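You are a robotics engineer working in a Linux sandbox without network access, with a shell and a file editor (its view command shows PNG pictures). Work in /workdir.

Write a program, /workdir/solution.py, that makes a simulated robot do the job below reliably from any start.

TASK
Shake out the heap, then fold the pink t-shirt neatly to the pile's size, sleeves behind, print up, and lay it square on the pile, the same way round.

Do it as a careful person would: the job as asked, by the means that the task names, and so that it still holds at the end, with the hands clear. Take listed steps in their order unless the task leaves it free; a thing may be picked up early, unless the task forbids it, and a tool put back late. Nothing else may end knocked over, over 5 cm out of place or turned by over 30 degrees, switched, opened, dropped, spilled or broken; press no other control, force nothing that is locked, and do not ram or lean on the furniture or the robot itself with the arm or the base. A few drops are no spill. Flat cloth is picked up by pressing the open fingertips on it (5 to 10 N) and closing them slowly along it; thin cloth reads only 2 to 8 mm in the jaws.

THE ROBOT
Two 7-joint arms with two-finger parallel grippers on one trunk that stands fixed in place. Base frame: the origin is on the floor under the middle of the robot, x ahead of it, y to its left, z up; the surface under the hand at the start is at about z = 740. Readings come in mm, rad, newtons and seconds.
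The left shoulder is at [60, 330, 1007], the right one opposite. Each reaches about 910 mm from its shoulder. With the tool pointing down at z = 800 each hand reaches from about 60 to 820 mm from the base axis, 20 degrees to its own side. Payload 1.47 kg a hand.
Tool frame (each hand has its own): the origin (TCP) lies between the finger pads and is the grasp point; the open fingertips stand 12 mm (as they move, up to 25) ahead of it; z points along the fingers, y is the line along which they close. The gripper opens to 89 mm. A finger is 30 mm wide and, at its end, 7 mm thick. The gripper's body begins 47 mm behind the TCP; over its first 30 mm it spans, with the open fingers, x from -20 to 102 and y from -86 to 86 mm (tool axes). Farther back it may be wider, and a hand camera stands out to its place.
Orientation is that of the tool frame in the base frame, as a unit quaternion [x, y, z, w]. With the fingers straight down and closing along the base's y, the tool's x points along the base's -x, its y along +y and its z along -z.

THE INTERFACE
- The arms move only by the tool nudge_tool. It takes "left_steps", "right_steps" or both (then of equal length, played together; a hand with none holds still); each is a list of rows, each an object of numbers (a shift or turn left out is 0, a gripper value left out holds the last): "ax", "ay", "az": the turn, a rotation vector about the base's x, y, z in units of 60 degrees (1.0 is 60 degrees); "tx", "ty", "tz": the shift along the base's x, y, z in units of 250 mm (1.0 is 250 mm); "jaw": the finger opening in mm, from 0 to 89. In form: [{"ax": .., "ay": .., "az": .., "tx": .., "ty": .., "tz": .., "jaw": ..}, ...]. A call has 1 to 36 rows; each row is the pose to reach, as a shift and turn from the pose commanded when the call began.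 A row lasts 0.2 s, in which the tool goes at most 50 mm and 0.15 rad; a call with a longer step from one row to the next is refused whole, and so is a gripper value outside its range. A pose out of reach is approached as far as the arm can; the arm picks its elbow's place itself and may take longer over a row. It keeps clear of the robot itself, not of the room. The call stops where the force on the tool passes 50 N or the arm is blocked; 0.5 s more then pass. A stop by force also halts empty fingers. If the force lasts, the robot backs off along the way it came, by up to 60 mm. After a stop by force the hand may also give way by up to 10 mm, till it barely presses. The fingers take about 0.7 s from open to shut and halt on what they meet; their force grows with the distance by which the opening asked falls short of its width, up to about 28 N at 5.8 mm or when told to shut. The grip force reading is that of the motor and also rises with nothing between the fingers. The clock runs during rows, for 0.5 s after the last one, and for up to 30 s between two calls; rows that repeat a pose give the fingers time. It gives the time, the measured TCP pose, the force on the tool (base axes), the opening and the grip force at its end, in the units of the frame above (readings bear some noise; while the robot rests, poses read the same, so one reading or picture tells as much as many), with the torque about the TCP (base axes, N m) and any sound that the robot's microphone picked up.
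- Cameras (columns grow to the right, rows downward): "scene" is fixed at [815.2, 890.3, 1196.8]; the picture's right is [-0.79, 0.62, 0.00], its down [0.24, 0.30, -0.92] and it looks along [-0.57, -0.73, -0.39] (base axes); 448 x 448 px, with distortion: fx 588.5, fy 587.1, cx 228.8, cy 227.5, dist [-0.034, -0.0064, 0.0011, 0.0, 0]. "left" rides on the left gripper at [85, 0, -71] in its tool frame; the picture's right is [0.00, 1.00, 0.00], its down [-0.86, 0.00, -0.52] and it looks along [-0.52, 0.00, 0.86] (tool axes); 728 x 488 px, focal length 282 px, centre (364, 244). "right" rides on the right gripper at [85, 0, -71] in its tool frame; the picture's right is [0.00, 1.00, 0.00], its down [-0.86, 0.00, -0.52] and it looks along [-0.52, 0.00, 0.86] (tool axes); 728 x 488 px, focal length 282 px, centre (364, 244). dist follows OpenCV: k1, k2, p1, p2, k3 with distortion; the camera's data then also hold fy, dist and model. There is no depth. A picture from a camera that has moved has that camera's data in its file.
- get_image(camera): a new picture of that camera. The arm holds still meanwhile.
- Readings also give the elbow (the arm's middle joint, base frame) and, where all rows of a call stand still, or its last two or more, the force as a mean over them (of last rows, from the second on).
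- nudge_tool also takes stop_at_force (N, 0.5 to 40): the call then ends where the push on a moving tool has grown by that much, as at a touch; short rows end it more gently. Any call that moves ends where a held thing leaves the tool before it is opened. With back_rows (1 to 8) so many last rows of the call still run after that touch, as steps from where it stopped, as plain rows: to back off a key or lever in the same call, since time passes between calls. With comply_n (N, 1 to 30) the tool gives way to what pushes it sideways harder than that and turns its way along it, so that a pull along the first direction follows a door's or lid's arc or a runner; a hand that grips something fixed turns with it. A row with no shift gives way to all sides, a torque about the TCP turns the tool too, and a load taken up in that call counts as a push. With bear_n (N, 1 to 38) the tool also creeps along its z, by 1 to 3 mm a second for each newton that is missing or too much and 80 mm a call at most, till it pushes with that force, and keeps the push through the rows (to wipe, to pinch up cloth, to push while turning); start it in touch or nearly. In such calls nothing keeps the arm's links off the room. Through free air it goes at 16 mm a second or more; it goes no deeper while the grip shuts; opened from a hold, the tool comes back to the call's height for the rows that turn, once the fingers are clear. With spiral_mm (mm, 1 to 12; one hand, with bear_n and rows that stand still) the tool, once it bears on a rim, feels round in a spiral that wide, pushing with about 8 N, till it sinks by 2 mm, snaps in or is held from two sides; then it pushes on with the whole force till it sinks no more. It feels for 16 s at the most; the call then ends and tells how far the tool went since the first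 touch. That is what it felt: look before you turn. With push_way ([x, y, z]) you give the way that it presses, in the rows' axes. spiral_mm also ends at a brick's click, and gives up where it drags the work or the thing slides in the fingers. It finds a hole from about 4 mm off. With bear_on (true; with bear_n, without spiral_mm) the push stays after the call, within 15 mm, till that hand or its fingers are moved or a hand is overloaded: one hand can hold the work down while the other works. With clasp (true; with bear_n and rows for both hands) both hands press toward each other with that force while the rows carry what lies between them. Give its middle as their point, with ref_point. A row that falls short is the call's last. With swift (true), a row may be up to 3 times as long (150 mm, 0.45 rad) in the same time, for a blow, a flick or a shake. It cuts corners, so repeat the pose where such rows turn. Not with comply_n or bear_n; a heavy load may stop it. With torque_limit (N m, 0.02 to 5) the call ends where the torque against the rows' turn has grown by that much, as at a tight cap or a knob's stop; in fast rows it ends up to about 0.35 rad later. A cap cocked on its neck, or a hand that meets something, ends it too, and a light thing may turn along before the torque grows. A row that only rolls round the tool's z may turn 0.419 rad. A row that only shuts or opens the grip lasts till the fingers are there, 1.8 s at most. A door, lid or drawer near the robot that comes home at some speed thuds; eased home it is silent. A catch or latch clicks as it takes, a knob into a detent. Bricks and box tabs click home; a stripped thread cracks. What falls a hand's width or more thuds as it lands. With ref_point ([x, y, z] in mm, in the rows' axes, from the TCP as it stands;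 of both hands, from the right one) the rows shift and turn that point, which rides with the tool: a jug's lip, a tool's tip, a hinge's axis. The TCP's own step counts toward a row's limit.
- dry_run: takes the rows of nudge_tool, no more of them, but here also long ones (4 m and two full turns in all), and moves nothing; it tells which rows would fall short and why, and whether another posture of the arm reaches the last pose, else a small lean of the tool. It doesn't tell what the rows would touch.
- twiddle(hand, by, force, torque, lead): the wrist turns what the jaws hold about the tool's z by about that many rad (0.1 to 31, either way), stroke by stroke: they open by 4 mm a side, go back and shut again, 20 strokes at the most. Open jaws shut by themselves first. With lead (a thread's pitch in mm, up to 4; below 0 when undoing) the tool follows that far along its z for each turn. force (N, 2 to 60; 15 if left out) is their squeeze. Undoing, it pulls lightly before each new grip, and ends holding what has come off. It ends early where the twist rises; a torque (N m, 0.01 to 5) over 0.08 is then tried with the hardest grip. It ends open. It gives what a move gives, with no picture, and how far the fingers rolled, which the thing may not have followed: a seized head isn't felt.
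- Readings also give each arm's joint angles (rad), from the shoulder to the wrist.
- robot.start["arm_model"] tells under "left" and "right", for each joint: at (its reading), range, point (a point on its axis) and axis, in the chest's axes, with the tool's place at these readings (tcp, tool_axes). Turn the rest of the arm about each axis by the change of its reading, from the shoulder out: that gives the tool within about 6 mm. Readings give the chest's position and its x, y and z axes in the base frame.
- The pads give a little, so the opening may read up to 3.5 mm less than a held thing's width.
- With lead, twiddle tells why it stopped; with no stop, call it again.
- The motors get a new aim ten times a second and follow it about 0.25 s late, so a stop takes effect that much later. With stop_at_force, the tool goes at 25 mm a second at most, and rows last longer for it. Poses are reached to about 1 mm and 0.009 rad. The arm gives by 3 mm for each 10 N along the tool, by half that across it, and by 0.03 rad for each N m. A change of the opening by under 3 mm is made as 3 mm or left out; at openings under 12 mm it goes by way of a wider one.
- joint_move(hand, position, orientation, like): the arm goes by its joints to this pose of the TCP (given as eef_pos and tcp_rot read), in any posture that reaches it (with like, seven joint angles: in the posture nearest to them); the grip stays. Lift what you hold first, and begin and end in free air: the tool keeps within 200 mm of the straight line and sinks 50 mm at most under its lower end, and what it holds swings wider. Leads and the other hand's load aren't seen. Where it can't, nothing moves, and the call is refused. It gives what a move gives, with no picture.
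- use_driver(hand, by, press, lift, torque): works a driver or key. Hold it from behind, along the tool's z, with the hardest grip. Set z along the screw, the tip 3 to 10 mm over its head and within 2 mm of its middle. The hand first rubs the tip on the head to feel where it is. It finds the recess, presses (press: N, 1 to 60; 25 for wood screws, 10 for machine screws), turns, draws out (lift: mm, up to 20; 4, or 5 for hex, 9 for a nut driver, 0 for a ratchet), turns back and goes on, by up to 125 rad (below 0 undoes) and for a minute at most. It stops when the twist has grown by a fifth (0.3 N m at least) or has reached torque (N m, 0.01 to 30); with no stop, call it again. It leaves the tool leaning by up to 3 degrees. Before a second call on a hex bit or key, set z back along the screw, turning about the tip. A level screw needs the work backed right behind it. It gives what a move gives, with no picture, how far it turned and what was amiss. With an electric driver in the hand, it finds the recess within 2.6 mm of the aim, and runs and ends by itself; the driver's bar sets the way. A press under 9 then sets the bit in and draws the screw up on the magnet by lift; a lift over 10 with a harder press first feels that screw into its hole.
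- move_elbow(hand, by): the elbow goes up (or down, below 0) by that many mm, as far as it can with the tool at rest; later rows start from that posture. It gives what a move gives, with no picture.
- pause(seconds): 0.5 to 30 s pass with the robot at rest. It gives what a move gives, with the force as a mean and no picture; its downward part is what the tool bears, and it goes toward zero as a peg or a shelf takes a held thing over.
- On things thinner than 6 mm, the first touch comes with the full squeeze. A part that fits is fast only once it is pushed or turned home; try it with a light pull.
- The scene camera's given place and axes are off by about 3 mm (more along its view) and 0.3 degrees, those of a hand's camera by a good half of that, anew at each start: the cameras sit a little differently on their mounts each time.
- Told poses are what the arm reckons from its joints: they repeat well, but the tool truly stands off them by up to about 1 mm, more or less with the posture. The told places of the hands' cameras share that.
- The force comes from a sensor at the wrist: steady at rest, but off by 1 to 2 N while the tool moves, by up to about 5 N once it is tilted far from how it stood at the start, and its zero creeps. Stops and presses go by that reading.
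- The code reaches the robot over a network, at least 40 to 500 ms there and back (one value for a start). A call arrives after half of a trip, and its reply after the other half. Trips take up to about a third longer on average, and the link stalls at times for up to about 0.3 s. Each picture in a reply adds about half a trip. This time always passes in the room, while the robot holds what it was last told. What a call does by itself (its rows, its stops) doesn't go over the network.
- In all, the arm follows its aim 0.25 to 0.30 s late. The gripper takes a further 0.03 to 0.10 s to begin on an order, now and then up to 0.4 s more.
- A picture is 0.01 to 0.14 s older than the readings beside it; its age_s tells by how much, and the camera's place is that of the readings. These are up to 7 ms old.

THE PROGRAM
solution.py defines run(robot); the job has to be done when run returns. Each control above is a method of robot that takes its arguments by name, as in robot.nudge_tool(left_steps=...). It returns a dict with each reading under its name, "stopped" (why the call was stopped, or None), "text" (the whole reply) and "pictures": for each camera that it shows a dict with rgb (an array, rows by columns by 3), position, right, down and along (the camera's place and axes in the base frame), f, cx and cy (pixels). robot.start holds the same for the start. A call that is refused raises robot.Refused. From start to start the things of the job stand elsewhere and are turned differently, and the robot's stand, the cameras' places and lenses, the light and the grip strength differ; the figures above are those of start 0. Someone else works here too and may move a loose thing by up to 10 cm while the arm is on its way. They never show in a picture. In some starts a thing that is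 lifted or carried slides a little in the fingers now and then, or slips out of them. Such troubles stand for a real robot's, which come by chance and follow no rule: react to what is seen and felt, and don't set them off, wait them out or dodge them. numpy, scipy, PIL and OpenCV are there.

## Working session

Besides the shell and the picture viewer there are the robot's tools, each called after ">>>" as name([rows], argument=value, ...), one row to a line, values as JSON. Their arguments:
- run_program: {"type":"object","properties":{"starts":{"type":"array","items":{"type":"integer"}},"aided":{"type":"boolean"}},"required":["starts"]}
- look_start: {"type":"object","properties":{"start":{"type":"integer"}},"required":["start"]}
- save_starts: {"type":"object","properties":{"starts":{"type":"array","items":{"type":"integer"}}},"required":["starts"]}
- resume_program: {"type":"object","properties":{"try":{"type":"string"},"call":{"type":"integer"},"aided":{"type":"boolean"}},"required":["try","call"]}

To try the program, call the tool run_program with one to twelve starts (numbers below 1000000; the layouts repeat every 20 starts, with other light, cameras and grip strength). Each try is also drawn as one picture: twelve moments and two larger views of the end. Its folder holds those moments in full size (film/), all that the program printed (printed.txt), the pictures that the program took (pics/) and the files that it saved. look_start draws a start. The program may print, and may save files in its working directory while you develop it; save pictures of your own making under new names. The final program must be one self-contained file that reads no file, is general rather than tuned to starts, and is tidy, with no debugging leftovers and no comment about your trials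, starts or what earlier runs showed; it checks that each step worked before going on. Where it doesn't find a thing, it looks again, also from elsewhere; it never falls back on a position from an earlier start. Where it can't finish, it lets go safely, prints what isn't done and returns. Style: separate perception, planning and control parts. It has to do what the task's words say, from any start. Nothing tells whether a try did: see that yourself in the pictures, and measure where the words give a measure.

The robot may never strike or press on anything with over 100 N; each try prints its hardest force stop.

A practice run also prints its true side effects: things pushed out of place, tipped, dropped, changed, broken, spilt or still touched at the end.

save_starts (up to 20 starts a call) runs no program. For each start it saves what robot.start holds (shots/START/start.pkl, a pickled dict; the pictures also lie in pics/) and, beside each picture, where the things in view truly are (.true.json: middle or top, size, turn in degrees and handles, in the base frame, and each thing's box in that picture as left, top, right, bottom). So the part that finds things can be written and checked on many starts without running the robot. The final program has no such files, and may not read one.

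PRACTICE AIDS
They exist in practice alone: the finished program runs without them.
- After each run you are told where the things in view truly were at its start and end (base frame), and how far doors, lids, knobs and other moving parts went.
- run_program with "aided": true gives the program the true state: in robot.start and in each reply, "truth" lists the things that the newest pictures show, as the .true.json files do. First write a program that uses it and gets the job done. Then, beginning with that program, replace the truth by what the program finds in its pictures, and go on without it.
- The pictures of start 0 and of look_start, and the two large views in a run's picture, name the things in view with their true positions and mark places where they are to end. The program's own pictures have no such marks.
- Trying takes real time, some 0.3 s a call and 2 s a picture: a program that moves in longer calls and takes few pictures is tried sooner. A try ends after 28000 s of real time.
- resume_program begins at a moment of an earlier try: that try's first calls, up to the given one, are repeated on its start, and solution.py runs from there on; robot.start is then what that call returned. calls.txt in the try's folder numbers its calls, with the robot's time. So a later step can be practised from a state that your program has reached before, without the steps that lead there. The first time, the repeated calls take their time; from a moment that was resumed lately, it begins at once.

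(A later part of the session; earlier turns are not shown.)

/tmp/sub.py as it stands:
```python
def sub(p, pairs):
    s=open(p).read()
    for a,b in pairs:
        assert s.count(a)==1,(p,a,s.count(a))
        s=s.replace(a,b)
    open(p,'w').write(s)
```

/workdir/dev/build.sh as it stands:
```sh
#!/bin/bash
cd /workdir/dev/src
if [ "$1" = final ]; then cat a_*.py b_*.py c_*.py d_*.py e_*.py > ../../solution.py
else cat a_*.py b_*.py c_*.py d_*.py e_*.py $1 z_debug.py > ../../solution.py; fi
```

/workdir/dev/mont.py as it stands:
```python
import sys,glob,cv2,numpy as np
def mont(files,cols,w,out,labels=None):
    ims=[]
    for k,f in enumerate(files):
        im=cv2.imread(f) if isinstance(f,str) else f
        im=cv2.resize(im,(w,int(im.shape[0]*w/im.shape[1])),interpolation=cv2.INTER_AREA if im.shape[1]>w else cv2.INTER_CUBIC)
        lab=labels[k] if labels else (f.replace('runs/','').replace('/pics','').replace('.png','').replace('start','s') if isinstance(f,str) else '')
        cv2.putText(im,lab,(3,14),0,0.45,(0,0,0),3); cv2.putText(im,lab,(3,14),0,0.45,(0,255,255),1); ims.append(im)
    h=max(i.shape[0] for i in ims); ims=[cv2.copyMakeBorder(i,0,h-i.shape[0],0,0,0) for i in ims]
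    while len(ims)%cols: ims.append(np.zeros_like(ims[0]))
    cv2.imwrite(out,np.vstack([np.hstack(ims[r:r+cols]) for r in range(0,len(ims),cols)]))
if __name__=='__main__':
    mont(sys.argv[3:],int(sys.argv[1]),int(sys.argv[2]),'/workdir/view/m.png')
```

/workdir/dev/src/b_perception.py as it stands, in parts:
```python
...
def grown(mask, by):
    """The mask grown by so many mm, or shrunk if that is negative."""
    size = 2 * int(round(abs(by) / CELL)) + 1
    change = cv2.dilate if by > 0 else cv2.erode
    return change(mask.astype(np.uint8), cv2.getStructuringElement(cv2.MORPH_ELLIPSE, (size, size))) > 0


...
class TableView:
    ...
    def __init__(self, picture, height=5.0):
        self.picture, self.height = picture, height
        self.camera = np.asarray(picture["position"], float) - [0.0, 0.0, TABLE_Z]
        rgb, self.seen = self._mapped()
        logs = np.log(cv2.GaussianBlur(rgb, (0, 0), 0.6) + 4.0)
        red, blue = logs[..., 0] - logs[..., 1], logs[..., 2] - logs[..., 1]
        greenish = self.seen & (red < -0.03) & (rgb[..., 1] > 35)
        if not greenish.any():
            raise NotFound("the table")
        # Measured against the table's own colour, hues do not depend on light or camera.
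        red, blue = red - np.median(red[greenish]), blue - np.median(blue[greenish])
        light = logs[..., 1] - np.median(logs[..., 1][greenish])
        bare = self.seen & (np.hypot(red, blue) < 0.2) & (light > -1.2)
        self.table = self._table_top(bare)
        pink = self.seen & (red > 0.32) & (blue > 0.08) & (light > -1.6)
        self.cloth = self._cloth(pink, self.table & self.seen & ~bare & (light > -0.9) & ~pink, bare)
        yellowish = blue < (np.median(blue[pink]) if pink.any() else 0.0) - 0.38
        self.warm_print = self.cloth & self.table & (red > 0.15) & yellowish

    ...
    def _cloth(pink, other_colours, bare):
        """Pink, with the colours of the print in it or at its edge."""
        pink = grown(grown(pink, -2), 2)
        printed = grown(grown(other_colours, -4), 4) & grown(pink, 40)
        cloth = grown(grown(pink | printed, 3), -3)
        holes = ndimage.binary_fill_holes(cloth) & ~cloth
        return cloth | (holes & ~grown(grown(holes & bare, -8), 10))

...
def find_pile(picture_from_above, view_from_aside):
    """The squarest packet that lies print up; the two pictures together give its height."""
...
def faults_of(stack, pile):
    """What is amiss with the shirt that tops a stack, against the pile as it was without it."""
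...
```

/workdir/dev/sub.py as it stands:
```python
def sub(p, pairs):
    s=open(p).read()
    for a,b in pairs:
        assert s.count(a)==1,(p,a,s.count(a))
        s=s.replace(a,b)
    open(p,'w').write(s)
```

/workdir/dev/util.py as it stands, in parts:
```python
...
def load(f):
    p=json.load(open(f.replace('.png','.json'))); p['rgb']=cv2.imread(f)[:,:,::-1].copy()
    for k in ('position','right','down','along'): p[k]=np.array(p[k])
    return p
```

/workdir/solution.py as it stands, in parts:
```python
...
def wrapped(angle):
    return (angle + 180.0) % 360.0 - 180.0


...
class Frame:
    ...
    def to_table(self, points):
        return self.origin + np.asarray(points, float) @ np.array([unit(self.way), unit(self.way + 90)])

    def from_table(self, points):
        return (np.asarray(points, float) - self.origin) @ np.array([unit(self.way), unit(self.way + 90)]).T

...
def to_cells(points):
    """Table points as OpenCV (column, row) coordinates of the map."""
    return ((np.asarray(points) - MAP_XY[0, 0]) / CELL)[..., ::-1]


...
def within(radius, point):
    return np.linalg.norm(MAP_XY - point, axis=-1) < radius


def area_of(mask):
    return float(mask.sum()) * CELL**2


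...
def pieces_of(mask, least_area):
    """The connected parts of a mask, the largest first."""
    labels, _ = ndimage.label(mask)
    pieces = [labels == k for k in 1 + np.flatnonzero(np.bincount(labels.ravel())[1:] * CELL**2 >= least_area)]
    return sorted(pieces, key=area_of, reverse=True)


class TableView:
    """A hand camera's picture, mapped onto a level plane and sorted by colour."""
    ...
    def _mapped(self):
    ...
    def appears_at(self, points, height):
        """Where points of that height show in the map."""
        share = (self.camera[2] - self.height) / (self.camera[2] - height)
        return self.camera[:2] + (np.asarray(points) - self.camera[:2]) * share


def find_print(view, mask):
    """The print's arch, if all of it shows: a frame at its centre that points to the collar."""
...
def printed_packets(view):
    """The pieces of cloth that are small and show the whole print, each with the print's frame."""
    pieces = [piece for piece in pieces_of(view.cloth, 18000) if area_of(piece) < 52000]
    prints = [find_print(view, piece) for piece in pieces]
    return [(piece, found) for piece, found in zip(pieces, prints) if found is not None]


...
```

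```bash
cd /workdir && cat dev/src/d_control.py dev/src/e_job.py
```

```text
# ======================================================================================
# Control
# ======================================================================================

HELD_OPENING = 1.2      # shut fingers read more than this with cloth between them


class Arms:
    """Moves the hands through poses and keeps their latest readings."""

    def __init__(self, robot):
        self.robot = robot
        self.readings = robot.start
        self.pose = {hand: self._measured(hand) for hand in HANDS}

    def _measured(self, hand):
        rotation = Rotation.from_quat(self.readings[hand + "_tcp_rot"])
        fingers = rotation.apply([0, 0, 1])
        tip = np.array(self.readings[hand + "_eef_pos"]) + FINGERTIP * fingers
        lean = unit(bearing(fingers)) * np.degrees(np.arctan2(length(fingers[:2]), -fingers[2]))
        upright = Rotation.from_rotvec([-lean[1], lean[0], 0.0], degrees=True) * rotation
        out = outward(hand, tip[:2])
        heading = out + wrapped(bearing(upright.apply([1, 0, 0])) - out)
        return Pose(tip[:2], tip[2] - TABLE_Z, heading, lean, self.readings[hand + "_opening"])

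    def force(self, hand):
        return np.array(self.readings[hand + "_wrist_force"], float)

    def holds(self, hand):
        return self.pose[hand].jaw == 0 and self.readings[hand + "_opening"] > HELD_OPENING

    def check_grip(self, hands):
        if not all(self.holds(hand) for hand in hands):
            raise Setback("the cloth has left the fingers")

    def picture(self, hand):
        return self.robot.get_image(camera=hand)["pictures"][hand]

    def move(self, *stations, step=46.0, **options):
        """Goes through stations, each a {hand: Pose}, by rows of at most step mm.

        A row that is just out of reach is left out. Returns whether a touch that was asked for
        ended the move; any other stop is a Setback.
        """
        turn = 0.42 if options.get("swift") else 0.14
        rows, shortfalls = self._rows(stations, step, turn), 0
        while rows:
            count = min(len(rows), 36)
            while any(abs(row[hand].heading - self.pose[hand].heading) > 150 for row in rows[:count] for hand in row):
                count -= 1
            if self._play(rows[:count], options):
                rows = rows[count:]
                continue
            if self.readings["stopped"] and "stop_at_force" in options:
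                return True
            shortfalls += 1
            if self.readings["stopped"] or shortfalls > 3:
                raise Setback("a move was cut short: " + (self.readings["stopped"] or "out of reach"))
            gaps = [sum(length(row[hand].tcp() - self.pose[hand].tcp()) for hand in row) for row in rows[:count]]
            rows = self._rows(rows[int(np.argmin(gaps)) + 2:] or rows[-1:], step * 1.01, turn * 1.01)
        return False

    def attempt(self, *stations):
        """Moves as far as the arms get."""
        with suppress(Setback):
            self.move(*stations)

    def _rows(self, stations, step, turn):
        now = {hand: self.pose[hand] for hand in HANDS if any(hand in station for station in stations)}
        rows = []
        for station in filter(None, stations):
            goal = {**now, **station}
            count = 1
            for hand in now:
                angle = np.radians(abs(goal[hand].heading - now[hand].heading)
                                   + length(goal[hand].lean - now[hand].lean))
                count = max(count, angle / turn, length(goal[hand].tcp() - now[hand].tcp()) / step)
            count = int(np.ceil(count))
            rows += [{hand: now[hand].toward(goal[hand], (k + 1) / count) for hand in now} for k in range(count)]
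            now = goal
        return rows

    def _steps(self, rows):
        steps = {}
        for hand in rows[0]:
            base = self.pose[hand]
            origin, unturn, jaw = base.tcp(), base.rotation().inv(), base.jaw
            steps[hand + "_steps"] = []
            for pose in (row[hand] for row in rows):
                values = np.append((pose.tcp() - origin) / 250.0,
                                   (pose.rotation() * unturn).as_rotvec(degrees=True) / 60.0)
                step = dict(zip(("tx", "ty", "tz", "ax", "ay", "az"), values.tolist()))
                if abs(pose.jaw - jaw) > 1e-6:
                    step["jaw"] = jaw = float(np.clip(pose.jaw, 0.0, OPEN))
                steps[hand + "_steps"].append(step)
        return steps

    def _play(self, rows, options):
        """Plays rows in one call and returns whether the hands got to the last of them."""
        self.readings = self.robot.nudge_tool(**self._steps(rows), **options)
        arrived = not self.readings["stopped"] and all(
            length(self._measured(hand).tcp() - goal.tcp()) < 12.0 for hand, goal in rows[-1].items())
        for hand, goal in rows[-1].items():
            if not arrived or "out of reach" in self.readings["text"]:
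                measured = self._measured(hand)
                turned = (measured.rotation() * goal.rotation().inv()).magnitude() > 0.03
                goal = replace(measured if turned else goal, point=measured.point, height=measured.height,
                               jaw=goal.jaw if arrived or goal.jaw == self.pose[hand].jaw else measured.jaw)
            self.pose[hand] = goal
        return arrived

    def right_the_elbows(self):
        """Brings an elbow that has wandered to one side back up, with its hand at rest."""
        for hand, pose in self.pose.items():
            angles = list(self.readings[hand + "_joint angles"])
            if abs(angles[2]) > 0.7:
                swing = -np.sign(SHOULDER[hand][1]) * np.radians(outward(hand, pose.point))
                angles[:5] = float(swing), 0.0, 0.0, angles[3], 0.0
                with suppress(self.robot.Refused):
                    self.readings = self.robot.joint_move(hand=hand, position=pose.tcp().tolist(),
                                                          orientation=pose.rotation().as_quat().tolist(), like=angles)

    def set_jaws(self, hands, jaw):
        self.move({hand: replace(self.pose[hand], jaw=jaw) for hand in hands})

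    def pinch(self, poses, thickness):
        """Presses the open fingertips on cloth of at most that thickness and shuts them slowly."""
        self.move({hand: pose.raised(thickness + 65.0) for hand, pose in poses.items()},
                  {hand: pose.raised(thickness + 0.25 * length(pose.lean)) for hand, pose in poses.items()})
        for hand, pose in poses.items():
            self.move({hand: pose.raised(-12.0)}, stop_at_force=5.0)
        self.move(*[{hand: replace(self.pose[hand].raised(-depth), jaw=pose.jaw * share) for hand, pose in poses.items()}
                    for depth, share in ((1.7, 1.0), (1.4, 0.7), (1.1, 0.4), (0.8, 0.0))])
        if not all(self.holds(hand) for hand in poses):
            raise Missed("the fingers shut on nothing")

    def carry(self, *stations, **options):
        """Moves with the cloth in the fingers and makes sure that it still is."""
        self.move(*stations, **options)
        self.check_grip(stations[-1])

    def pull_taut(self, way, most):
        """Draws the left hand along a bearing till the cloth is straight, and returns its width."""
        def tension():
            return (self.force("right") - self.force("left"))[:2] @ unit(way) / 2

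        start, slack = self.pose["left"], tension()
        goal = reaching("left", start.point + unit(way) * most, start.height, start.heading)
        for _ in range(4):
            touched = self.move({"left": goal}, stop_at_force=1.6)
            self.check_grip(HANDS)
            if not touched or tension() - slack > 0.7:
                break
        return length(self.pose["left"].point - self.pose["right"].point)

    def shake(self, hands, depth, times=2):
        top = {hand: self.pose[hand] for hand in hands}
        low = {hand: pose.raised(-depth) for hand, pose in top.items()}
        self.carry(*[low, low, top, top] * times, step=145.0, swift=True)


# ======================================================================================
# The job
# ======================================================================================

MOST_STEPS = 45
MOST_PLACINGS = 3
# Where the left camera looks over the table and the right one down on the pile; the later pairs are second tries.
VIEWPOINTS = (([506.0, 480.0], [420.0, 50.0]), ([506.0, 380.0], [350.0, -20.0]), ([470.0, 680.0], [520.0, 120.0]))
LOOKING_LEAN = np.array([15.0, 0.0])


class Job:
    def __init__(self, robot):
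        self.arms = Arms(robot)
        self.pile = None
        self.table_edge = None
        self.done = []          # the kinds of the steps so far
        self.laid = None        # the frame in which the last of them laid the shirt down
        self.failed = []        # the kinds of the steps that were tried in vain since then

    def take_pictures(self, left_point, right_point):
        """The left camera's view of the table and the right camera's picture from above."""
        arms = self.arms
        clear = {hand: reaching(hand, pose.point, max(pose.height + 20.0, 130.0), pose.heading, pose.jaw, pose.lean)
                 for hand, pose in arms.pose.items() if pose.height < 250.0}
        arms.move(clear, {"left": Pose(np.array(left_point), 477.0, 0.0, LOOKING_LEAN, OPEN),
                          "right": Pose(np.array(right_point), 350.0, 0.0, LOOKING_LEAN, OPEN)})
        arms.right_the_elbows()
        return TableView(arms.picture("left")), arms.picture("right")

    def may_be_on_the_pile(self):
        return "place" in self.done[-1:] + self.failed

    def look(self):
        """Finds the pile and returns the shirt beside it, if there is one."""
        for viewpoint in VIEWPOINTS:
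            view, from_above = self.take_pictures(*viewpoint)
            if self.pile is None:
                self.pile, self.table_edge = find_pile(from_above, view), view.near_edge()
            shirt = self.pile and find_shirt(view, self.pile.topped() if self.may_be_on_the_pile() else self.pile)
            if shirt is not None:
                self.pile = self.pile.found_again(from_above)
                return find_shirt(view, self.pile)
        if self.pile is None:
            raise NotFound("the pile")
        return None

    def inspect(self):
        """What is amiss with the shirt on the pile."""
        for shift in (0.0, 40.0):
            view, from_above = self.take_pictures([506.0, 400.0 + shift], self.pile.frame.origin - [57.0 - shift, 0.0])
            stack = find_pile(from_above, view)
            if stack is not None:
                break
        return faults_of(stack, self.pile)

    def shake_and_draw_out(self):
        """Shakes what the left hand holds and draws it out over the table."""
        arms = self.arms
        end = np.array([self.table_edge + 110.0, max(330.0, self.pile.corners()[:, 1].max() + 120.0)])
        held = arms.pose["left"]
        arms.carry({"left": reaching("left", held.point, max(held.height, 240.0), held.heading)},
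                   {"left": reaching("left", [450.0, 500.0], 540.0, 75.0)})
        arms.shake(["left"], 130.0)
        arms.carry({"left": reaching("left", end + unit(75.0) * 450.0, 480.0, 75.0)},
                   {"left": reaching("left", end, 18.0, 75.0)})

    def take_off_the_pile(self):
        pile, misses = self.pile, self.failed.count("draw")
        if not self.may_be_on_the_pile() or misses > 3:
            raise NotFound("a hold on the shirt")
        self.failed.append("draw")
        self.arms.move({"right": ASIDE["right"]})
        point = pile.frame.to_table(pile.size / 2 - 35.0 - 18.0 * misses)
        pinch = pinching("left", point, pile.frame.way, PINCH_JAW)
        self.arms.pinch({"left": pinch.raised(pile.height)}, 50.0)
        self.shake_and_draw_out()

    def shake_out(self, points):
        """Lifts the shirt by two points, pulls it taut between them and shakes it."""
        arms = self.arms
        span = Span(*points, SHAKING_PLACE.way)
        arms.pinch(span.pinches, 18.0)
        arms.carry(*span.lift_to(SHAKING_PLACE, SHAKING_HEIGHT))
        span.width = arms.pull_taut(SHAKING_PLACE.way + 90.0, max(490.0 - span.width, 10.0)) - 7.0
        arms.carry(span.at(SHAKING_PLACE, SHAKING_HEIGHT))
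        arms.shake(HANDS, 100.0)
        return span

    def spread(self, points):
        span = self.shake_out(points)
        stroke = WIDE_STROKE if span.width > 2 * HEM[1] + 110.0 else LONG_STROKE
        end = stroke.end(span.width, self.table_edge, self.pile)
        self.arms.carry(*stroke.stations(span, end), step=40.0)
        return end

    def turn(self, points):
        span = self.shake_out(points)
        end, stations = plan_turn(span, self.table_edge, self.pile)
        self.arms.carry(*stations)
        return end

    def halve(self, points):
        """Lifts the shirt by the line of the fold and lays it down with the hem half underneath."""
        span = Span(*points, HALVING_STROKE.way)
        end = HALVING_STROKE.end(span.width, self.table_edge - 10.0, self.pile)
        self.arms.pinch(span.pinches, 15.0)
        self.arms.carry(span.at(span.frame, 40.0), span.at(span.frame, 250.0), step=35.0)
        self.arms.carry(*HALVING_STROKE.stations(span, end), step=35.0)
        return end

    def place(self, half):
        arms, folds = self.arms, SideFolds(half, self.pile)
        arms.pinch(folds.pinches(), 22.0)
        arms.carry(*folds.lift(), *folds.carry(), step=35.0)
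        arms.carry(*folds.carry() * 3, *folds.lay_left_side(), step=25.0)
        arms.carry(*folds.lay_middle(), step=25.0)
        arms.move(folds.release())

    def do(self, step, shirt):
        """Does a step and returns the frame in which two hands laid the shirt down, if they did."""
        points = step.points(shirt, self.failed.count(step.kind))
        self.failed.append(step.kind)
        if step.kind == "draw":
            self.arms.pinch({"left": pinching("left", points[0], bearing(points[0] - shirt.centre), PINCH_JAW)}, 25.0)
            return self.shake_and_draw_out()
        if step.kind == "place":
            return self.place(step.half)
        return {"turn": self.turn, "halve": self.halve}.get(step.kind, self.spread)(points)

    def let_go(self, hands=HANDS):
        self.arms.attempt({hand: replace(self.arms.pose[hand], jaw=PINCH_JAW)
                           for hand in hands if self.arms.pose[hand].jaw < 20.0})

    def withdraw(self, hand):
        """Takes a hand out of the other arm's way, off to its own side."""
        arms = self.arms
        self.let_go([hand])
        pose = arms.pose[hand]
        arms.attempt({hand: reaching(hand, pose.point, max(pose.height + 10.0, 110.0), pose.heading, pose.jaw)})
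        pose = arms.pose[hand]
        arms.attempt({hand: replace(pose, point=pose.point + np.sign(SHOULDER[hand]) * [0.0, 100.0])}, {hand: ASIDE[hand]})

    def recover(self):
        """Lays whatever hangs from the hands on the free part of the table and parts the arms."""
        arms = self.arms
        lifted = [hand for hand in HANDS if arms.holds(hand) and arms.pose[hand].height > 35.0]
        if not lifted:
            self.let_go()
        for hand in reversed(HANDS):
            if hand not in lifted[:1]:
                self.withdraw(hand)
        with suppress(Setback):
            if "left" in lifted:
                self.shake_and_draw_out()
                self.note("draw")
            elif lifted:
                held = arms.pose["right"]
                arms.carry(*({"right": reaching("right", point, height, held.heading)} for point, height in (
                    (held.point, max(held.height, 450.0)), ([520.0, 330.0], 400.0), ([420.0, 380.0], 40.0))))
                self.note("drop")
        self.let_go()

    def note(self, kind, laid=None):
        self.done.append(kind)
        self.laid, self.failed = laid, []

    def advance(self):
        """Looks, does one step and returns what is still amiss."""
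        shirt = self.look()
        if shirt is None:
            self.take_off_the_pile()
            kind, laid = "draw", None
        else:
            step = choose_step(shirt, self.pile, self.done, self.laid, self.failed)
            kind, laid = step.kind, self.do(step, shirt)
        self.let_go()
        self.note(kind, laid)
        return self.inspect() if kind == "place" else ["it is not folded"]

    def run(self):
        """Returns what is amiss with the shirt in the end."""
        faults = ["it is not folded"]
        for _ in range(MOST_STEPS):
            try:
                faults = self.advance()
            except Missed:
                self.let_go()
                continue
            except Setback as setback:
                print("Starting afresh:", setback)
                self.recover()
                continue
            if not faults or self.done.count("place") >= MOST_PLACINGS:
                break
        return faults


def run(robot):
    job = Job(robot)
    try:
        faults = job.run()
    except NotFound as missing:
        faults = [f"{missing} was not found"]
    print("Not done: " + "; ".join(faults) if faults else "The shirt lies folded on the pile.")
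```

```bash
cd /workdir && cat dev/src/z_debug.py dev/fin.py dev/sum.sh; ls runs/023_start22 runs/023_start22/pics | head -80; cat runs/023_start22/printed.txt | head -60
```

```text
import sys as _sys, time as _time, traceback as _tb
_LIMIT = globals().get('_LIMIT', 520)
class _Over(BaseException): pass
class _Spy:
    def __init__(s, robot):
        s._r = robot; s.start = robot.start; s.Refused = robot.Refused; s.n = 0; s.t = 0; s.k = 0
    def __getattr__(s, name):
        f = getattr(s._r, name)
        def call(**kw):
            t0 = _time.time(); r = f(**kw); s.n += 1; s.t = r.get('time', s.t)
            who = [fr.name for fr in _tb.extract_stack()[:-1] if fr.filename.endswith('solution.py')]
            who = '/'.join(w for w in who if w not in ('run', '_play', 'move', 'picture', '_run', 'advance', 'do', 'take_pictures'))
            line = f"#{s.n} t={s.t:.1f} r={_time.time()-t0:.0f} {who}"
            if name == 'get_image':
                c = kw['camera']; p = r['pictures'][c]; s.k += 1
                T = [{k: t[k] for k in ('own_corners', 'neck', 'lies_open', 'top_z', 'corners', 'centre') if k in t} for t in r.get('truth', []) if 'neck' in t]
                line += f" PIC{s.k} {c} {T[0] if T and c == 'left' else ''}"
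            else:
                for h in HANDS:
                    if h + '_steps' in kw or name != 'nudge_tool':
                        line += f" | {h[0].upper()}{len(kw.get(h + '_steps', []))} {[round(v) for v in r[h+'_eef_pos']]} F{r[h+'_wrist_force']} j{r[h+'_opening']} q{[round(v,1) for v in r[h+'_joint angles']]}".replace(', ', ',')
                if r.get('stopped') and 'as much as was asked' not in r['stopped']: line += ' STOP ' + r['stopped'][:150]
                extra = [l[:200] for l in r['text'].split('\n') if l and not l.startswith(('left_', 'right_', 'chest', 'time', 'stopped')) and 'joints allow' not in l]
                if extra: line += ' TEXT ' + str(extra)
            print(line)
            return r
        return call
_choose, _faults, _spy = choose_step, faults_of, None
def choose_step(shirt, pile, done, laid, failed):
    step = _choose(shirt, pile, done, laid, failed)
    print(f"STEP {step.kind} t={_spy.t:.0f} fit={match_flat_shape(shirt)[1]:.2f} hem={match_hem(shirt)[1]:.2f}", np.round(step.points(shirt, 0)).tolist(), step.half or '')
    if _spy.t > _LIMIT and step.kind not in ('halve', 'place') and not (step.kind == 'hem' and _spy.t < _LIMIT + 50): raise _Over
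    return step
def faults_of(stack, pile):
    f = _faults(stack, pile)
    print('PILE', pile.frame.origin.round(1).tolist(), round(pile.frame.way, 1), pile.size.round().tolist(), round(pile.height, 1))
    if stack:
        e = pile.frame.from_table(stack.frame.to_table(stack.outline))
        print('RESULT', f, 'h', round(stack.height - pile.height), 'turn', round(wrapped(stack.frame.way - pile.frame.way), 1), 'print', pile.print_frame.from_table(stack.print_frame.origin).round().tolist(), 'lo', e.min(0).round().tolist(), 'hi', e.max(0).round().tolist())
    else: print('RESULT', f)
    return f
_inspect = Job.inspect
def _insp(job):
    f = _inspect(job)
    arms = job.arms; p = arms.pose['right']
    for d in (60, -60):
        arms.move({'right': replace(p, point=p.point + [0, d])}); arms.picture('right')
    if not f and job.done.count('place') == 1 and _spy.t < globals().get('_REDO', 0): print('FORCED'); return ['forced']
    if f and _spy.t > _LIMIT - 150: raise _Over
    return f
Job.inspect = _insp
_run = run
def run(robot):
    global _spy
    real = _sys.stdout; _sys.stdout = open('log.txt', 'w', buffering=1)
    _spy = _Spy(robot)
    try:
        _run(_spy)
    except _Over:
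        print('OVER')
    except Exception as e:
        _tb.print_exc(file=_sys.stdout); print('CRASH', repr(e)[:100], file=real)
    finally:
        _sys.stdout = real
"""fin.py COLS W NNN: every inspection (right camera's picture at height 66) with the true pile outline, and truth figures"""
import sys,glob,re,json; sys.path.insert(0,'/workdir/dev')
from util import *
from mont import mont
ims=[];names=[];W=int(sys.argv[2])
for d in sorted(sum([glob.glob(f'/workdir/runs/{a}*') for a in sys.argv[3:]],[])):
    s=int(d.split('start')[-1])
    T=json.load(open(f'/workdir/shots/{s%20}/pics/000_right.true.json'))['things']
    P=sorted([t for t in T if 'folded' in t['name']],key=lambda t:-t['centre'][2])[0]
    a=np.radians(P['yaw']+90); R=np.array([[np.cos(a),np.sin(a)],[-np.sin(a),np.cos(a)]]); c=np.array(P['centre'][:2])
    f=lambda p:((np.array(p)[...,:2]-c)@R.T).round().astype(int).tolist()
    F=[x for x in sorted(glob.glob(d+'/pics/*right.png')) if not x.endswith('000_right.png')]; n=-1; t=None
    for l in open(d+'/log.txt'):
        if re.search(r'PIC\d+ right',l): n+=1
        m=re.search(r"left (\{'own.*\})",l)
        if m: t=eval(m.group(1))
        if l.startswith('STEP place'): hl=re.findall(r'float64.(\d+)',l); hw=re.search(r'way=(\S+?)\)',l).group(1)[:4]
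        if l.startswith('RESULT'):
            p=load(F[n]); g=np.linspace(135,-135,W); U,V=np.meshgrid(g,g,indexing='ij'); X=c+np.stack([U,V],-1)@R
            u,v,_=project(p,np.dstack([X,np.full_like(U,803)])); im=cv2.remap(p['rgb'],u.astype('f4'),v.astype('f4'),cv2.INTER_CUBIC)[:,:,::-1].copy()
            k=lambda x:int((135-x)/270*W); cv2.rectangle(im,(k(90),k(99.5)),(k(-90),k(-99.5)),(0,255,255),1)
            ims.append(im); names.append(f'{s} '+('ok' if 'RESULT []' in l else 'REJ'))
            if t: print(s,'half',hl,hw,'corn',f(t['corners']),'neck',f(t['neck']),'hem',f(t['own_corners'][:2]),'top',t['top_z'])
mont(ims,int(sys.argv[1]),W,'/workdir/view/m.png',names)
#!/bin/bash
cd /workdir; for d in $(ls -d runs/$1_start* | sort -V); do echo -n "${d#runs/}: "; grep -E "^STEP|^FORCED|^Starting|^OVER|^RESULT|^Not done|^CRASH" $d/log.txt | sed -E 's/STEP ([a-z]+) t=([0-9]+) fit=0?(\.[0-9]+) hem=0?(\.[0-9]+).*/\1(\3,\4)/; s/Starting afresh: /!/' | cut -c1-110 | tr '\n' ' '; echo; done
runs/023_start22:
calls.txt
film
film.png
log.txt
pics
printed.txt
solution.py

runs/023_start22/pics:
000_left.json
000_left.png
000_right.json
000_right.png
000_scene.json
000_scene.png
004_left.json
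004_left.png
005_right.json
005_right.png
018_left.json
018_left.png
019_right.json
019_right.png
036_left.json
036_left.png
037_right.json
037_right.png
054_left.json
054_left.png
055_right.json
055_right.png
072_left.json
072_left.png
073_right.json
073_right.png
085_left.json
085_left.png
086_right.json
086_right.png
102_left.json
102_left.png
103_right.json
103_right.png
105_left.json
105_left.png
106_right.json
106_right.png
108_right.json
108_right.png
110_right.json
110_right.png
113_left.json
113_left.png
114_right.json
114_right.png
116_left.json
116_left.png
117_right.json
117_right.png
120_left.json
120_left.png
121_right.json
121_right.png
134_left.json
134_left.png
135_right.json
135_right.png
149_left.json
149_left.png
150_right.json
150_right.png
161_left.json
161_left.png
162_right.json
162_right.png
176_left.json
176_left.png
177_right.json
177_right.png
```

```bash
cd /workdir && cat dev/util.py; cat > /tmp/t22.py <<'EOF'
import sys; sys.path.insert(0,'/workdir/dev'); sys.path.insert(0,'/workdir')
from util import *
import solution as S
from mont import mont
d='/workdir/runs/023_start22/pics/'
ims=[]
for l,r in (('102','103'),('105','106')):
    L=load(d+l+'_left.png'); R=load(d+r+'_right.png')
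    va=S.TableView(L); v=S.TableView(R,40.)
    P=S.printed_packets(v)
    print(l,[S.area_of(p) for p in S.pieces_of(v.cloth,18000)],len(P), S.area_of(v.warm_print), S.area_of(va.warm_print))
    if P:
        print(P[0][1], S.find_print(va,S.within(110,va.appears_at(P[0][1].origin,40.))))
    for vv in (v,va):
        rgb,_=vv._mapped(); im=rgb.astype('u1').copy()
        im[~vv.table]//=2
        im[vv.warm_print]=(255,255,0)
        c=S.to_cells([429,29]).astype(int)
        ims.append(im[max(c[1]-100,0):c[1]+100,max(c[0]-100,0):c[0]+100][::-1,::-1,::-1].copy())
mont(ims,4,300,'/workdir/view/m.png',['a','b','c','d'])
EOF
python3 /tmp/t22.py
```

```text
import numpy as np, cv2, pickle, json
def project(p,P):
    d=np.asarray(P,float)-np.asarray(p['position'])
    z=d@np.asarray(p['along']); x=d@np.asarray(p['right'])/z; y=d@np.asarray(p['down'])/z
    if p.get('dist') is not None:
        k1,k2,p1,p2,k3=p['dist']; r2=x*x+y*y; s=1+k1*r2+k2*r2*r2+k3*r2**3
        x,y=x*s+2*p1*x*y+p2*(r2+2*x*x), y*s+p1*(r2+2*y*y)+2*p2*x*y
    return p['cx']+p['f']*x, p['cy']+p.get('fy',p['f'])*y, z
def topdown(p,z=740,x0=100,x1=1000,y0=-250,y1=1150,res=1.0):
    xs=np.arange(x1,x0,-res); ys=np.arange(y1,y0,-res)
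    X,Y=np.meshgrid(xs,ys,indexing='ij')
    u,v,d=project(p,np.stack([X,Y,np.full_like(X,z)],-1))
    u[d<=0]=-1
    return cv2.remap(np.ascontiguousarray(p['rgb']),u.astype('f4'),v.astype('f4'),cv2.INTER_LINEAR)
def grid(im,x0=100,x1=1000,y0=-250,y1=1150,res=1.0,step=100):
    im=im.copy()
    for x in range(int(np.ceil(x0/step))*step,x1+1,step):
        r=int((x1-x)/res); cv2.line(im,(0,r),(im.shape[1],r),(255,255,255),1); cv2.putText(im,str(x),(2,r-2),0,0.45,(255,255,0),1)
    for y in range(int(np.ceil(y0/step))*step,y1+1,step):
        c=int((y1-y)/res); cv2.line(im,(c,0),(c,im.shape[0]),(255,255,255),1); cv2.putText(im,str(y),(c+2,12),0,0.45,(255,255,0),1)
    return im
def load(f):
    p=json.load(open(f.replace('.png','.json'))); p['rgb']=cv2.imread(f)[:,:,::-1].copy()
    for k in ('position','right','down','along'): p[k]=np.array(p[k])
    return p
102 [38524.0] 1 1856.0 1424.0
Frame(origin=array([364.04361332,  27.08360307]), way=-4.69274036428089) None
105 [38900.0] 1 1936.0 1336.0
Frame(origin=array([362.15141851,  27.25351818]), way=-5.222015833864171) None
```

View /workdir/view/m.png

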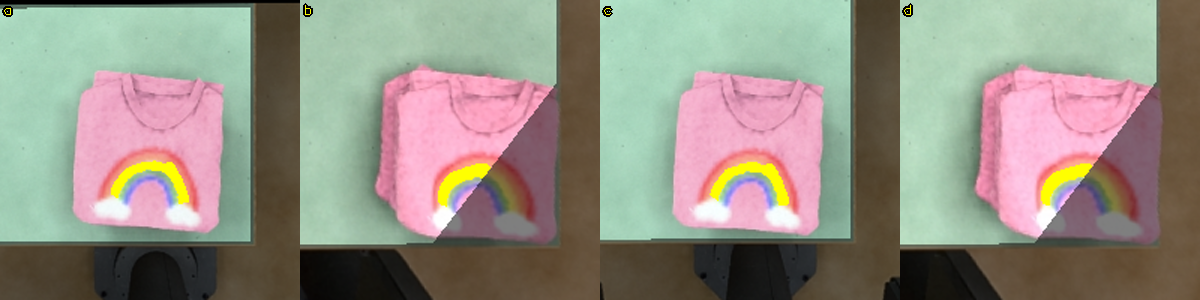

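```bash
cd /workdir/dev && cp ../solution.py /tmp/sol_old.py && python3 - <<'EOF'
from sub import sub
sub('src/b_perception.py',[
("""        self.cloth = self._cloth(pink, self.table & self.seen & ~bare & (light > -0.9) & ~pink, bare)
""","""        not_floor = self.table | grown(grown(pink, 20), -24)     # cloth may hide a corner of the table
        self.cloth = self._cloth(pink, not_floor & self.seen & ~bare & (light > -0.9) & ~pink, bare)
"""),
("self.warm_print = self.cloth & self.table & (red","self.warm_print = self.cloth & not_floor & (red"),
])
EOF
./build.sh final; cd /workdir; cat > /tmp/reg.py <<'EOF'
import sys,glob; sys.path.insert(0,'/workdir/dev'); sys.path.insert(0,'/workdir'); sys.path.insert(0,'/tmp')
from util import *
import solution as S, sol_old as O
n=0
for f in sorted(glob.glob('/workdir/runs/02[23]_*/pics/*t.png')):
    if '/000_' in f: continue
    p=load(f); h=5. if 'left' in f else 45.
    a=S.TableView(p,h); b=O.TableView(p,h); n+=1
    dc=S.area_of(a.cloth^b.cloth); dw=S.area_of(a.warm_print^b.warm_print)
    if dc>100 or dw>20: print(f[14:],dc,dw)
print(n)
EOF
time python3 /tmp/reg.py; python3 /tmp/t22.py
```

```text
022_start0/pics/072_right.png 0.0 604.0
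022_start1/pics/073_right.png 0.0 664.0
022_start11/pics/084_left.png 256.0 16.0
022_start11/pics/085_right.png 0.0 480.0
022_start14/pics/158_right.png 0.0 1084.0
022_start14/pics/170_right.png 0.0 712.0
022_start15/pics/072_right.png 0.0 28.0
022_start17/pics/085_right.png 0.0 636.0
022_start18/pics/071_right.png 0.0 1116.0
022_start5/pics/037_left.png 244.0 0.0
022_start5/pics/054_left.png 416.0 0.0
022_start5/pics/072_right.png 0.0 844.0
022_start5/pics/084_left.png 524.0 0.0
022_start6/pics/173_right.png 0.0 544.0
022_start6/pics/184_right.png 0.0 824.0
022_start8/pics/098_left.png 264.0 0.0
023_start22/pics/086_right.png 0.0 244.0
023_start22/pics/102_left.png 0.0 1444.0
023_start22/pics/105_left.png 0.0 616.0
023_start22/pics/113_left.png 3420.0 12.0
023_start22/pics/116_left.png 0.0 1408.0
023_start22/pics/120_left.png 232.0 0.0
023_start22/pics/121_right.png 1544.0 220.0
023_start22/pics/260_left.png 0.0 2032.0
023_start22/pics/263_left.png 5908.0 2180.0
023_start23/pics/161_right.png 0.0 640.0
023_start24/pics/072_right.png 0.0 688.0
023_start24/pics/085_right.png 0.0 308.0
023_start24/pics/200_right.png 0.0 836.0
023_start24/pics/212_right.png 0.0 404.0
023_start28/pics/143_left.png 160.0 0.0
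023_start33/pics/072_right.png 0.0 972.0
023_start33/pics/084_left.png 152.0 0.0
023_start35/pics/088_right.png 0.0 612.0
023_start39/pics/072_right.png 0.0 584.0
023_start39/pics/085_right.png 0.0 660.0
604
102 [38524.0] 1 1856.0 2868.0
Frame(origin=array([364.04361332,  27.08360307]), way=-4.69274036428089) Frame(origin=array([352.90769842, -12.03947074]), way=-9.597373513697745)
105 [38900.0] 1 1936.0 1952.0
Frame(origin=array([362.15141851,  27.25351818]), way=-5.222015833864171) None
real	1m9.244s
user	0m57.235s
sys	0m8.927s
```

```bash
cd /workdir; cat > /tmp/t22.py <<'EOF'
import sys; sys.path.insert(0,'/workdir/dev'); sys.path.insert(0,'/workdir')
from util import *
import solution as S
from mont import mont
d='/workdir/runs/023_start22/pics/'
ims=[]
for l in ('102','105','260','263'):
    L=load(d+l+'_left.png')
    vv=S.TableView(L)
    print(l,S.area_of(vv.warm_print),S.find_print(vv,S.within(110,[350,-10])))
    rgb,_=vv._mapped(); im=rgb.astype('u1').copy()
    im[~vv.cloth]//=2
    im[vv.warm_print]=(255,255,0)
    c=S.to_cells([400,10]).astype(int)
    ims.append(im[max(c[1]-80,0):c[1]+80,max(c[0]-80,0):c[0]+80][::-1,::-1,::-1].copy())
mont(ims,4,300,'/workdir/view/m.png',['a','b','c','d'])
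EOF
python3 /tmp/t22.py
```

```text
102 2868.0 Frame(origin=array([352.90769842, -12.03947074]), way=-9.597373513697745)
105 1952.0 None
260 2880.0 Frame(origin=array([350.90253176, -18.99277672]), way=-5.405757104262392)
263 2876.0 Frame(origin=array([350.99141524, -23.04814334]), way=-5.9751639828155145)
```

View /workdir/view/m.png

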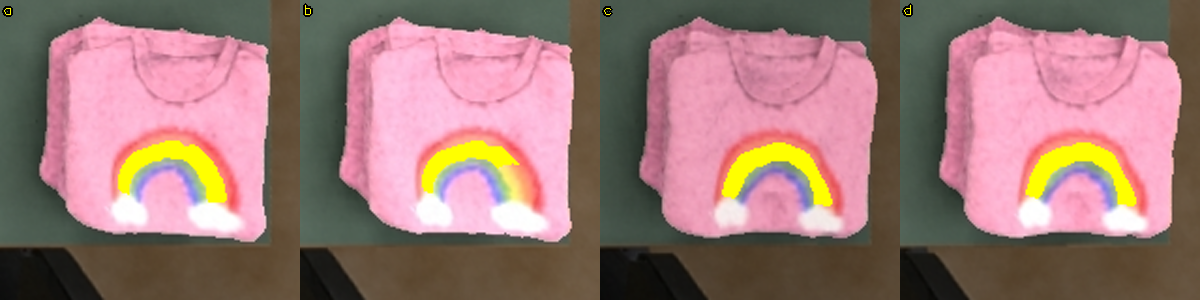

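```bash
cd /workdir/dev && python3 - <<'EOF'
from sub import sub
sub('src/b_perception.py',[
("""        not_floor = self.table | grown(grown(pink, 20), -24)     # cloth may hide a corner of the table
""","""        # Cloth may hide a corner of the table, so what lies amid pink is no floor either.
        not_floor = self.table | grown(ndimage.binary_fill_holes(grown(pink, 24)), -28)
""")])
EOF
./build.sh final; cd /workdir; python3 /tmp/t22.py; python3 /tmp/reg.py | grep left; cat > /tmp/reg2.py <<'EOF'
"""replay every inspection of runs with the current perception"""
import sys,glob,re; sys.path.insert(0,'/workdir/dev'); sys.path.insert(0,'/workdir')
from util import *
import solution as S
for d in sorted(sum([glob.glob(f'/workdir/runs/{a}_*') for a in sys.argv[1:]],[])):
    F=[f for f in sorted(glob.glob(d+'/pics/*t.png')) if '/000_' not in f]
    L=[l for l in open(d+'/log.txt') if ' PIC' in l]
    pile=None
    for k,(f,l) in enumerate(zip(F,L)):
        if 'left.png' not in f: continue
        v=S.TableView(load(f)); r=load(F[k+1])
        if pile is None: pile=S.find_pile(r,v); continue
        if 'inspect' in l:
            st=S.find_pile(r,v); fl=S.faults_of(st,pile)
            if st:
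                e=pile.frame.from_table(st.frame.to_table(st.outline))
                print(f[14:-9],fl,'h',round(st.height-pile.height),'turn',round(S.wrapped(st.frame.way-pile.frame.way),1),'print',pile.print_frame.from_table(st.print_frame.origin).round(),'over',(e.min(0)+pile.size/2).round(),(e.max(0)-pile.size/2).round())
            else: print(f[14:-9],fl)
EOF
python3 /tmp/reg2.py 022 023
```

```text
102 2868.0 Frame(origin=array([352.90769842, -12.03947074]), way=-9.597373513697745)
105 2836.0 Frame(origin=array([352.03478965, -16.17531584]), way=-10.003621202709613)
260 2880.0 Frame(origin=array([350.90253176, -18.99277672]), way=-5.405757104262392)
263 2876.0 Frame(origin=array([350.99141524, -23.04814334]), way=-5.9751639828155145)
022_start11/pics/084_left.png 264.0 20.0
022_start5/pics/037_left.png 352.0 0.0
022_start5/pics/054_left.png 540.0 0.0
022_start5/pics/084_left.png 728.0 0.0
022_start8/pics/098_left.png 388.0 0.0
023_start22/pics/102_left.png 0.0 1444.0
023_start22/pics/105_left.png 0.0 1500.0
023_start22/pics/113_left.png 3420.0 848.0
023_start22/pics/116_left.png 0.0 1408.0
023_start22/pics/120_left.png 256.0 4.0
023_start22/pics/260_left.png 0.0 2032.0
023_start22/pics/263_left.png 5908.0 2180.0
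023_start27/pics/036_left.png 228.0 16.0
023_start28/pics/143_left.png 172.0 0.0
023_start33/pics/084_left.png 376.0 8.0
022_start0/pics/100 [] h 26 turn -2.2 print [ 5. -5.] over [  2. -15.] [ 8. 15.]
022_start1/pics/102 ['it is too large', 'it overhangs'] h 28 turn -2.3 print [-1. -2.] over [  1. -19.] [ 3. 21.]
022_start11/pics/101 [] h 30 turn -1.2 print [12.  1.] over [  3. -16.] [9. 8.]
022_start12/pics/199 ['it is too large', 'it overhangs'] h 24 turn -0.5 print [ 2. -5.] over [  5. -16.] [ 5. 26.]
022_start14/pics/184 [] h 27 turn 8.2 print [ 0. -4.] over [ -3. -12.] [ 6. 13.]
022_start15/pics/102 ['it is too large', 'it overhangs'] h 32 turn -0.8 print [ 8. -7.] over [-32.  -8.] [3. 4.]
022_start17/pics/101 [] h 30 turn -2.0 print [10. -1.] over [  7. -14.] [8. 5.]
022_start18/pics/101 [] h 26 turn -3.3 print [ 2. -1.] over [  2. -18.] [2. 7.]
022_start5/pics/101 ['it is too large'] h 25 turn -4.3 print [11. -6.] over [  6. -20.] [ 4. 14.]
022_start6/pics/197 [] h 33 turn 2.6 print [10.  1.] over [  5. -11.] [11.  1.]
023_start22/pics/102 [] h 26 turn 2.2 print [-6. -5.] over [ -7. -13.] [-2.  4.]
023_start22/pics/105 [] h 27 turn 1.6 print [-5. -5.] over [ -8. -13.] [-2.  4.]
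023_start22/pics/260 [] h 27 turn 5.3 print [ -6. -10.] over [-11. -18.] [-4.  2.]
023_start22/pics/263 [] h 28 turn 3.8 print [-5. -9.] over [-13. -18.] [-2.  2.]
023_start23/pics/186 [] h 28 turn 2.8 print [ 2. -0.] over [  4. -10.] [ 9. -0.]
023_start24/pics/101 [] h 25 turn 3.6 print [ 8. -7.] over [-1. -8.] [9. 8.]
023_start24/pics/226 [] h 27 turn -2.7 print [ 9. -5.] over [ -2. -11.] [9. 2.]
023_start27/pics/116 [] h 31 turn 1.7 print [ 2. -3.] over [ -2. -11.] [ 1. -2.]
023_start28/pics/143 [] h 26 turn 0.6 print [-4. -1.] over [-0. -8.] [10.  7.]
023_start29/pics/117 [] h 45 turn 1.7 print [ 9. -4.] over [-6. -1.] [-3. -7.]
023_start30/pics/253 [] h 32 turn 0.7 print [  2. -10.] over [-15. -13.] [ 1. -8.]
023_start32/pics/174 [] h 27 turn 5.6 print [-7. -8.] over [-13. -12.] [ 4. -1.]
023_start33/pics/100 ['it does not lie square with its print up']
023_start33/pics/103 ['it does not lie square with its print up']
023_start35/pics/117 [] h 32 turn 0.5 print [ 4. -6.] over [ 1. -8.] [6. 2.]
023_start36/pics/117 [] h 29 turn 0.7 print [-8. -5.] over [ -5. -10.] [3. 5.]
023_start39/pics/098 [] h 23 turn 8.4 print [ 7. -7.] over [-16. -11.] [11. 17.]
```

```bash
cd /workdir; python3 dev/fin.py 5 240 023; cat runs/023_start29/printed.txt; tail -5 runs/023_start29/calls.txt; grep -E "PILE|RESULT" runs/023_start29/log.txt; grep -hE "^PILE" runs/02[23]*/log.txt | awk '{print $NF}' | tr '\n' ' '
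```

```text
22 half ['194', '198'] -2.8 corn [[-84, -94], [88, -88], [94, 77], [-88, 85]] neck [84, -13] hem [[80, 21], [82, -52]] top 825.0
22 half ['196', '178'] -2.5 corn [[-85, -92], [92, -91], [88, 74], [-101, 83]] neck [82, -11] hem [[73, 17], [73, -59]] top 818.0
23 half ['199', '181'] -0.5 corn [[-89, 83], [-95, -80], [77, -95], [99, 74]] neck [94, -9] hem [[91, 28], [80, -34]] top 816.0
24 half ['199', '202'] -1.0 corn [[-86, 81], [-92, -86], [89, -81], [74, 95]] neck [94, -16] hem [[74, 27], [78, -30]] top 824.0
24 half ['207', '193'] -2.9 corn [[-85, 82], [-84, -89], [89, -85], [81, 89]] neck [96, -13] hem [[78, 33], [68, -24]] top 826.0
27 half ['196', '190'] -0.5 corn [[-84, 72], [-90, -85], [89, -93], [99, 69]] neck [89, -9] hem [[89, 20], [78, -43]] top 829.0
28 half ['207', '175'] -3.3 corn [[-83, 86], [-68, -96], [111, -77], [104, 87]] neck [91, 3] hem [[92, 26], [95, -38]] top 820.0
29 half ['199', '190'] -1.8 corn [[-94, -83], [84, -83], [75, 79], [-95, 62]] neck [93, -19] hem [[57, -4], [78, -36]] top 832.0
30 half ['205', '175'] -2.2 corn [[-93, -89], [80, -93], [77, 73], [-111, 63]] neck [92, -13] hem [[43, -10], [43, -77]] top 819.0
32 half ['196', '182'] -2.0 corn [[-106, 71], [-95, -88], [98, -80], [84, 82]] neck [74, -3] hem [[71, 9], [71, -60]] top 816.0
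33 half ['195', '204'] -2.0 corn [[-96, -88], [79, -86], [80, 79], [-70, 96]] neck [68, -2] hem [[68, 28], [68, -46]] top 832.0
35 half ['196', '191'] -2.2 corn [[-92, 77], [-93, -86], [82, -85], [93, 71]] neck [91, -6] hem [[81, 20], [74, -27]] top 831.0
36 half ['203', '181'] -2.6 corn [[-87, 94], [-86, -92], [97, -83], [89, 83]] neck [80, -17] hem [[77, 21], [96, -42]] top 818.0
39 half ['199', '194'] -1.7 corn [[-78, -94], [84, -83], [72, 93], [-104, 95]] neck [91, -6] hem [[61, 42], [61, -58]] top 821.0
90 269.9 s get_image
91 271.3 s nudge_tool
92 271.4 s get_image
93 272.9 s nudge_tool
94 273.1 s get_image
PILE [449.0, 80.5] -22.5 [194.0, 171.0] 35.3
RESULT [] h 45 turn 1.7 print [10.0, -4.0] lo [-102.0, -87.0] hi [95.0, 79.0]
38.0 44.9 41.4 44.4 41.3 32.2 41.6 37.7 35.2 39.4 36.2 36.2 42.5 38.7 38.7 33.0 44.2 35.3 32.3 36.9 32.4 38.5 44.3 36.3 
```

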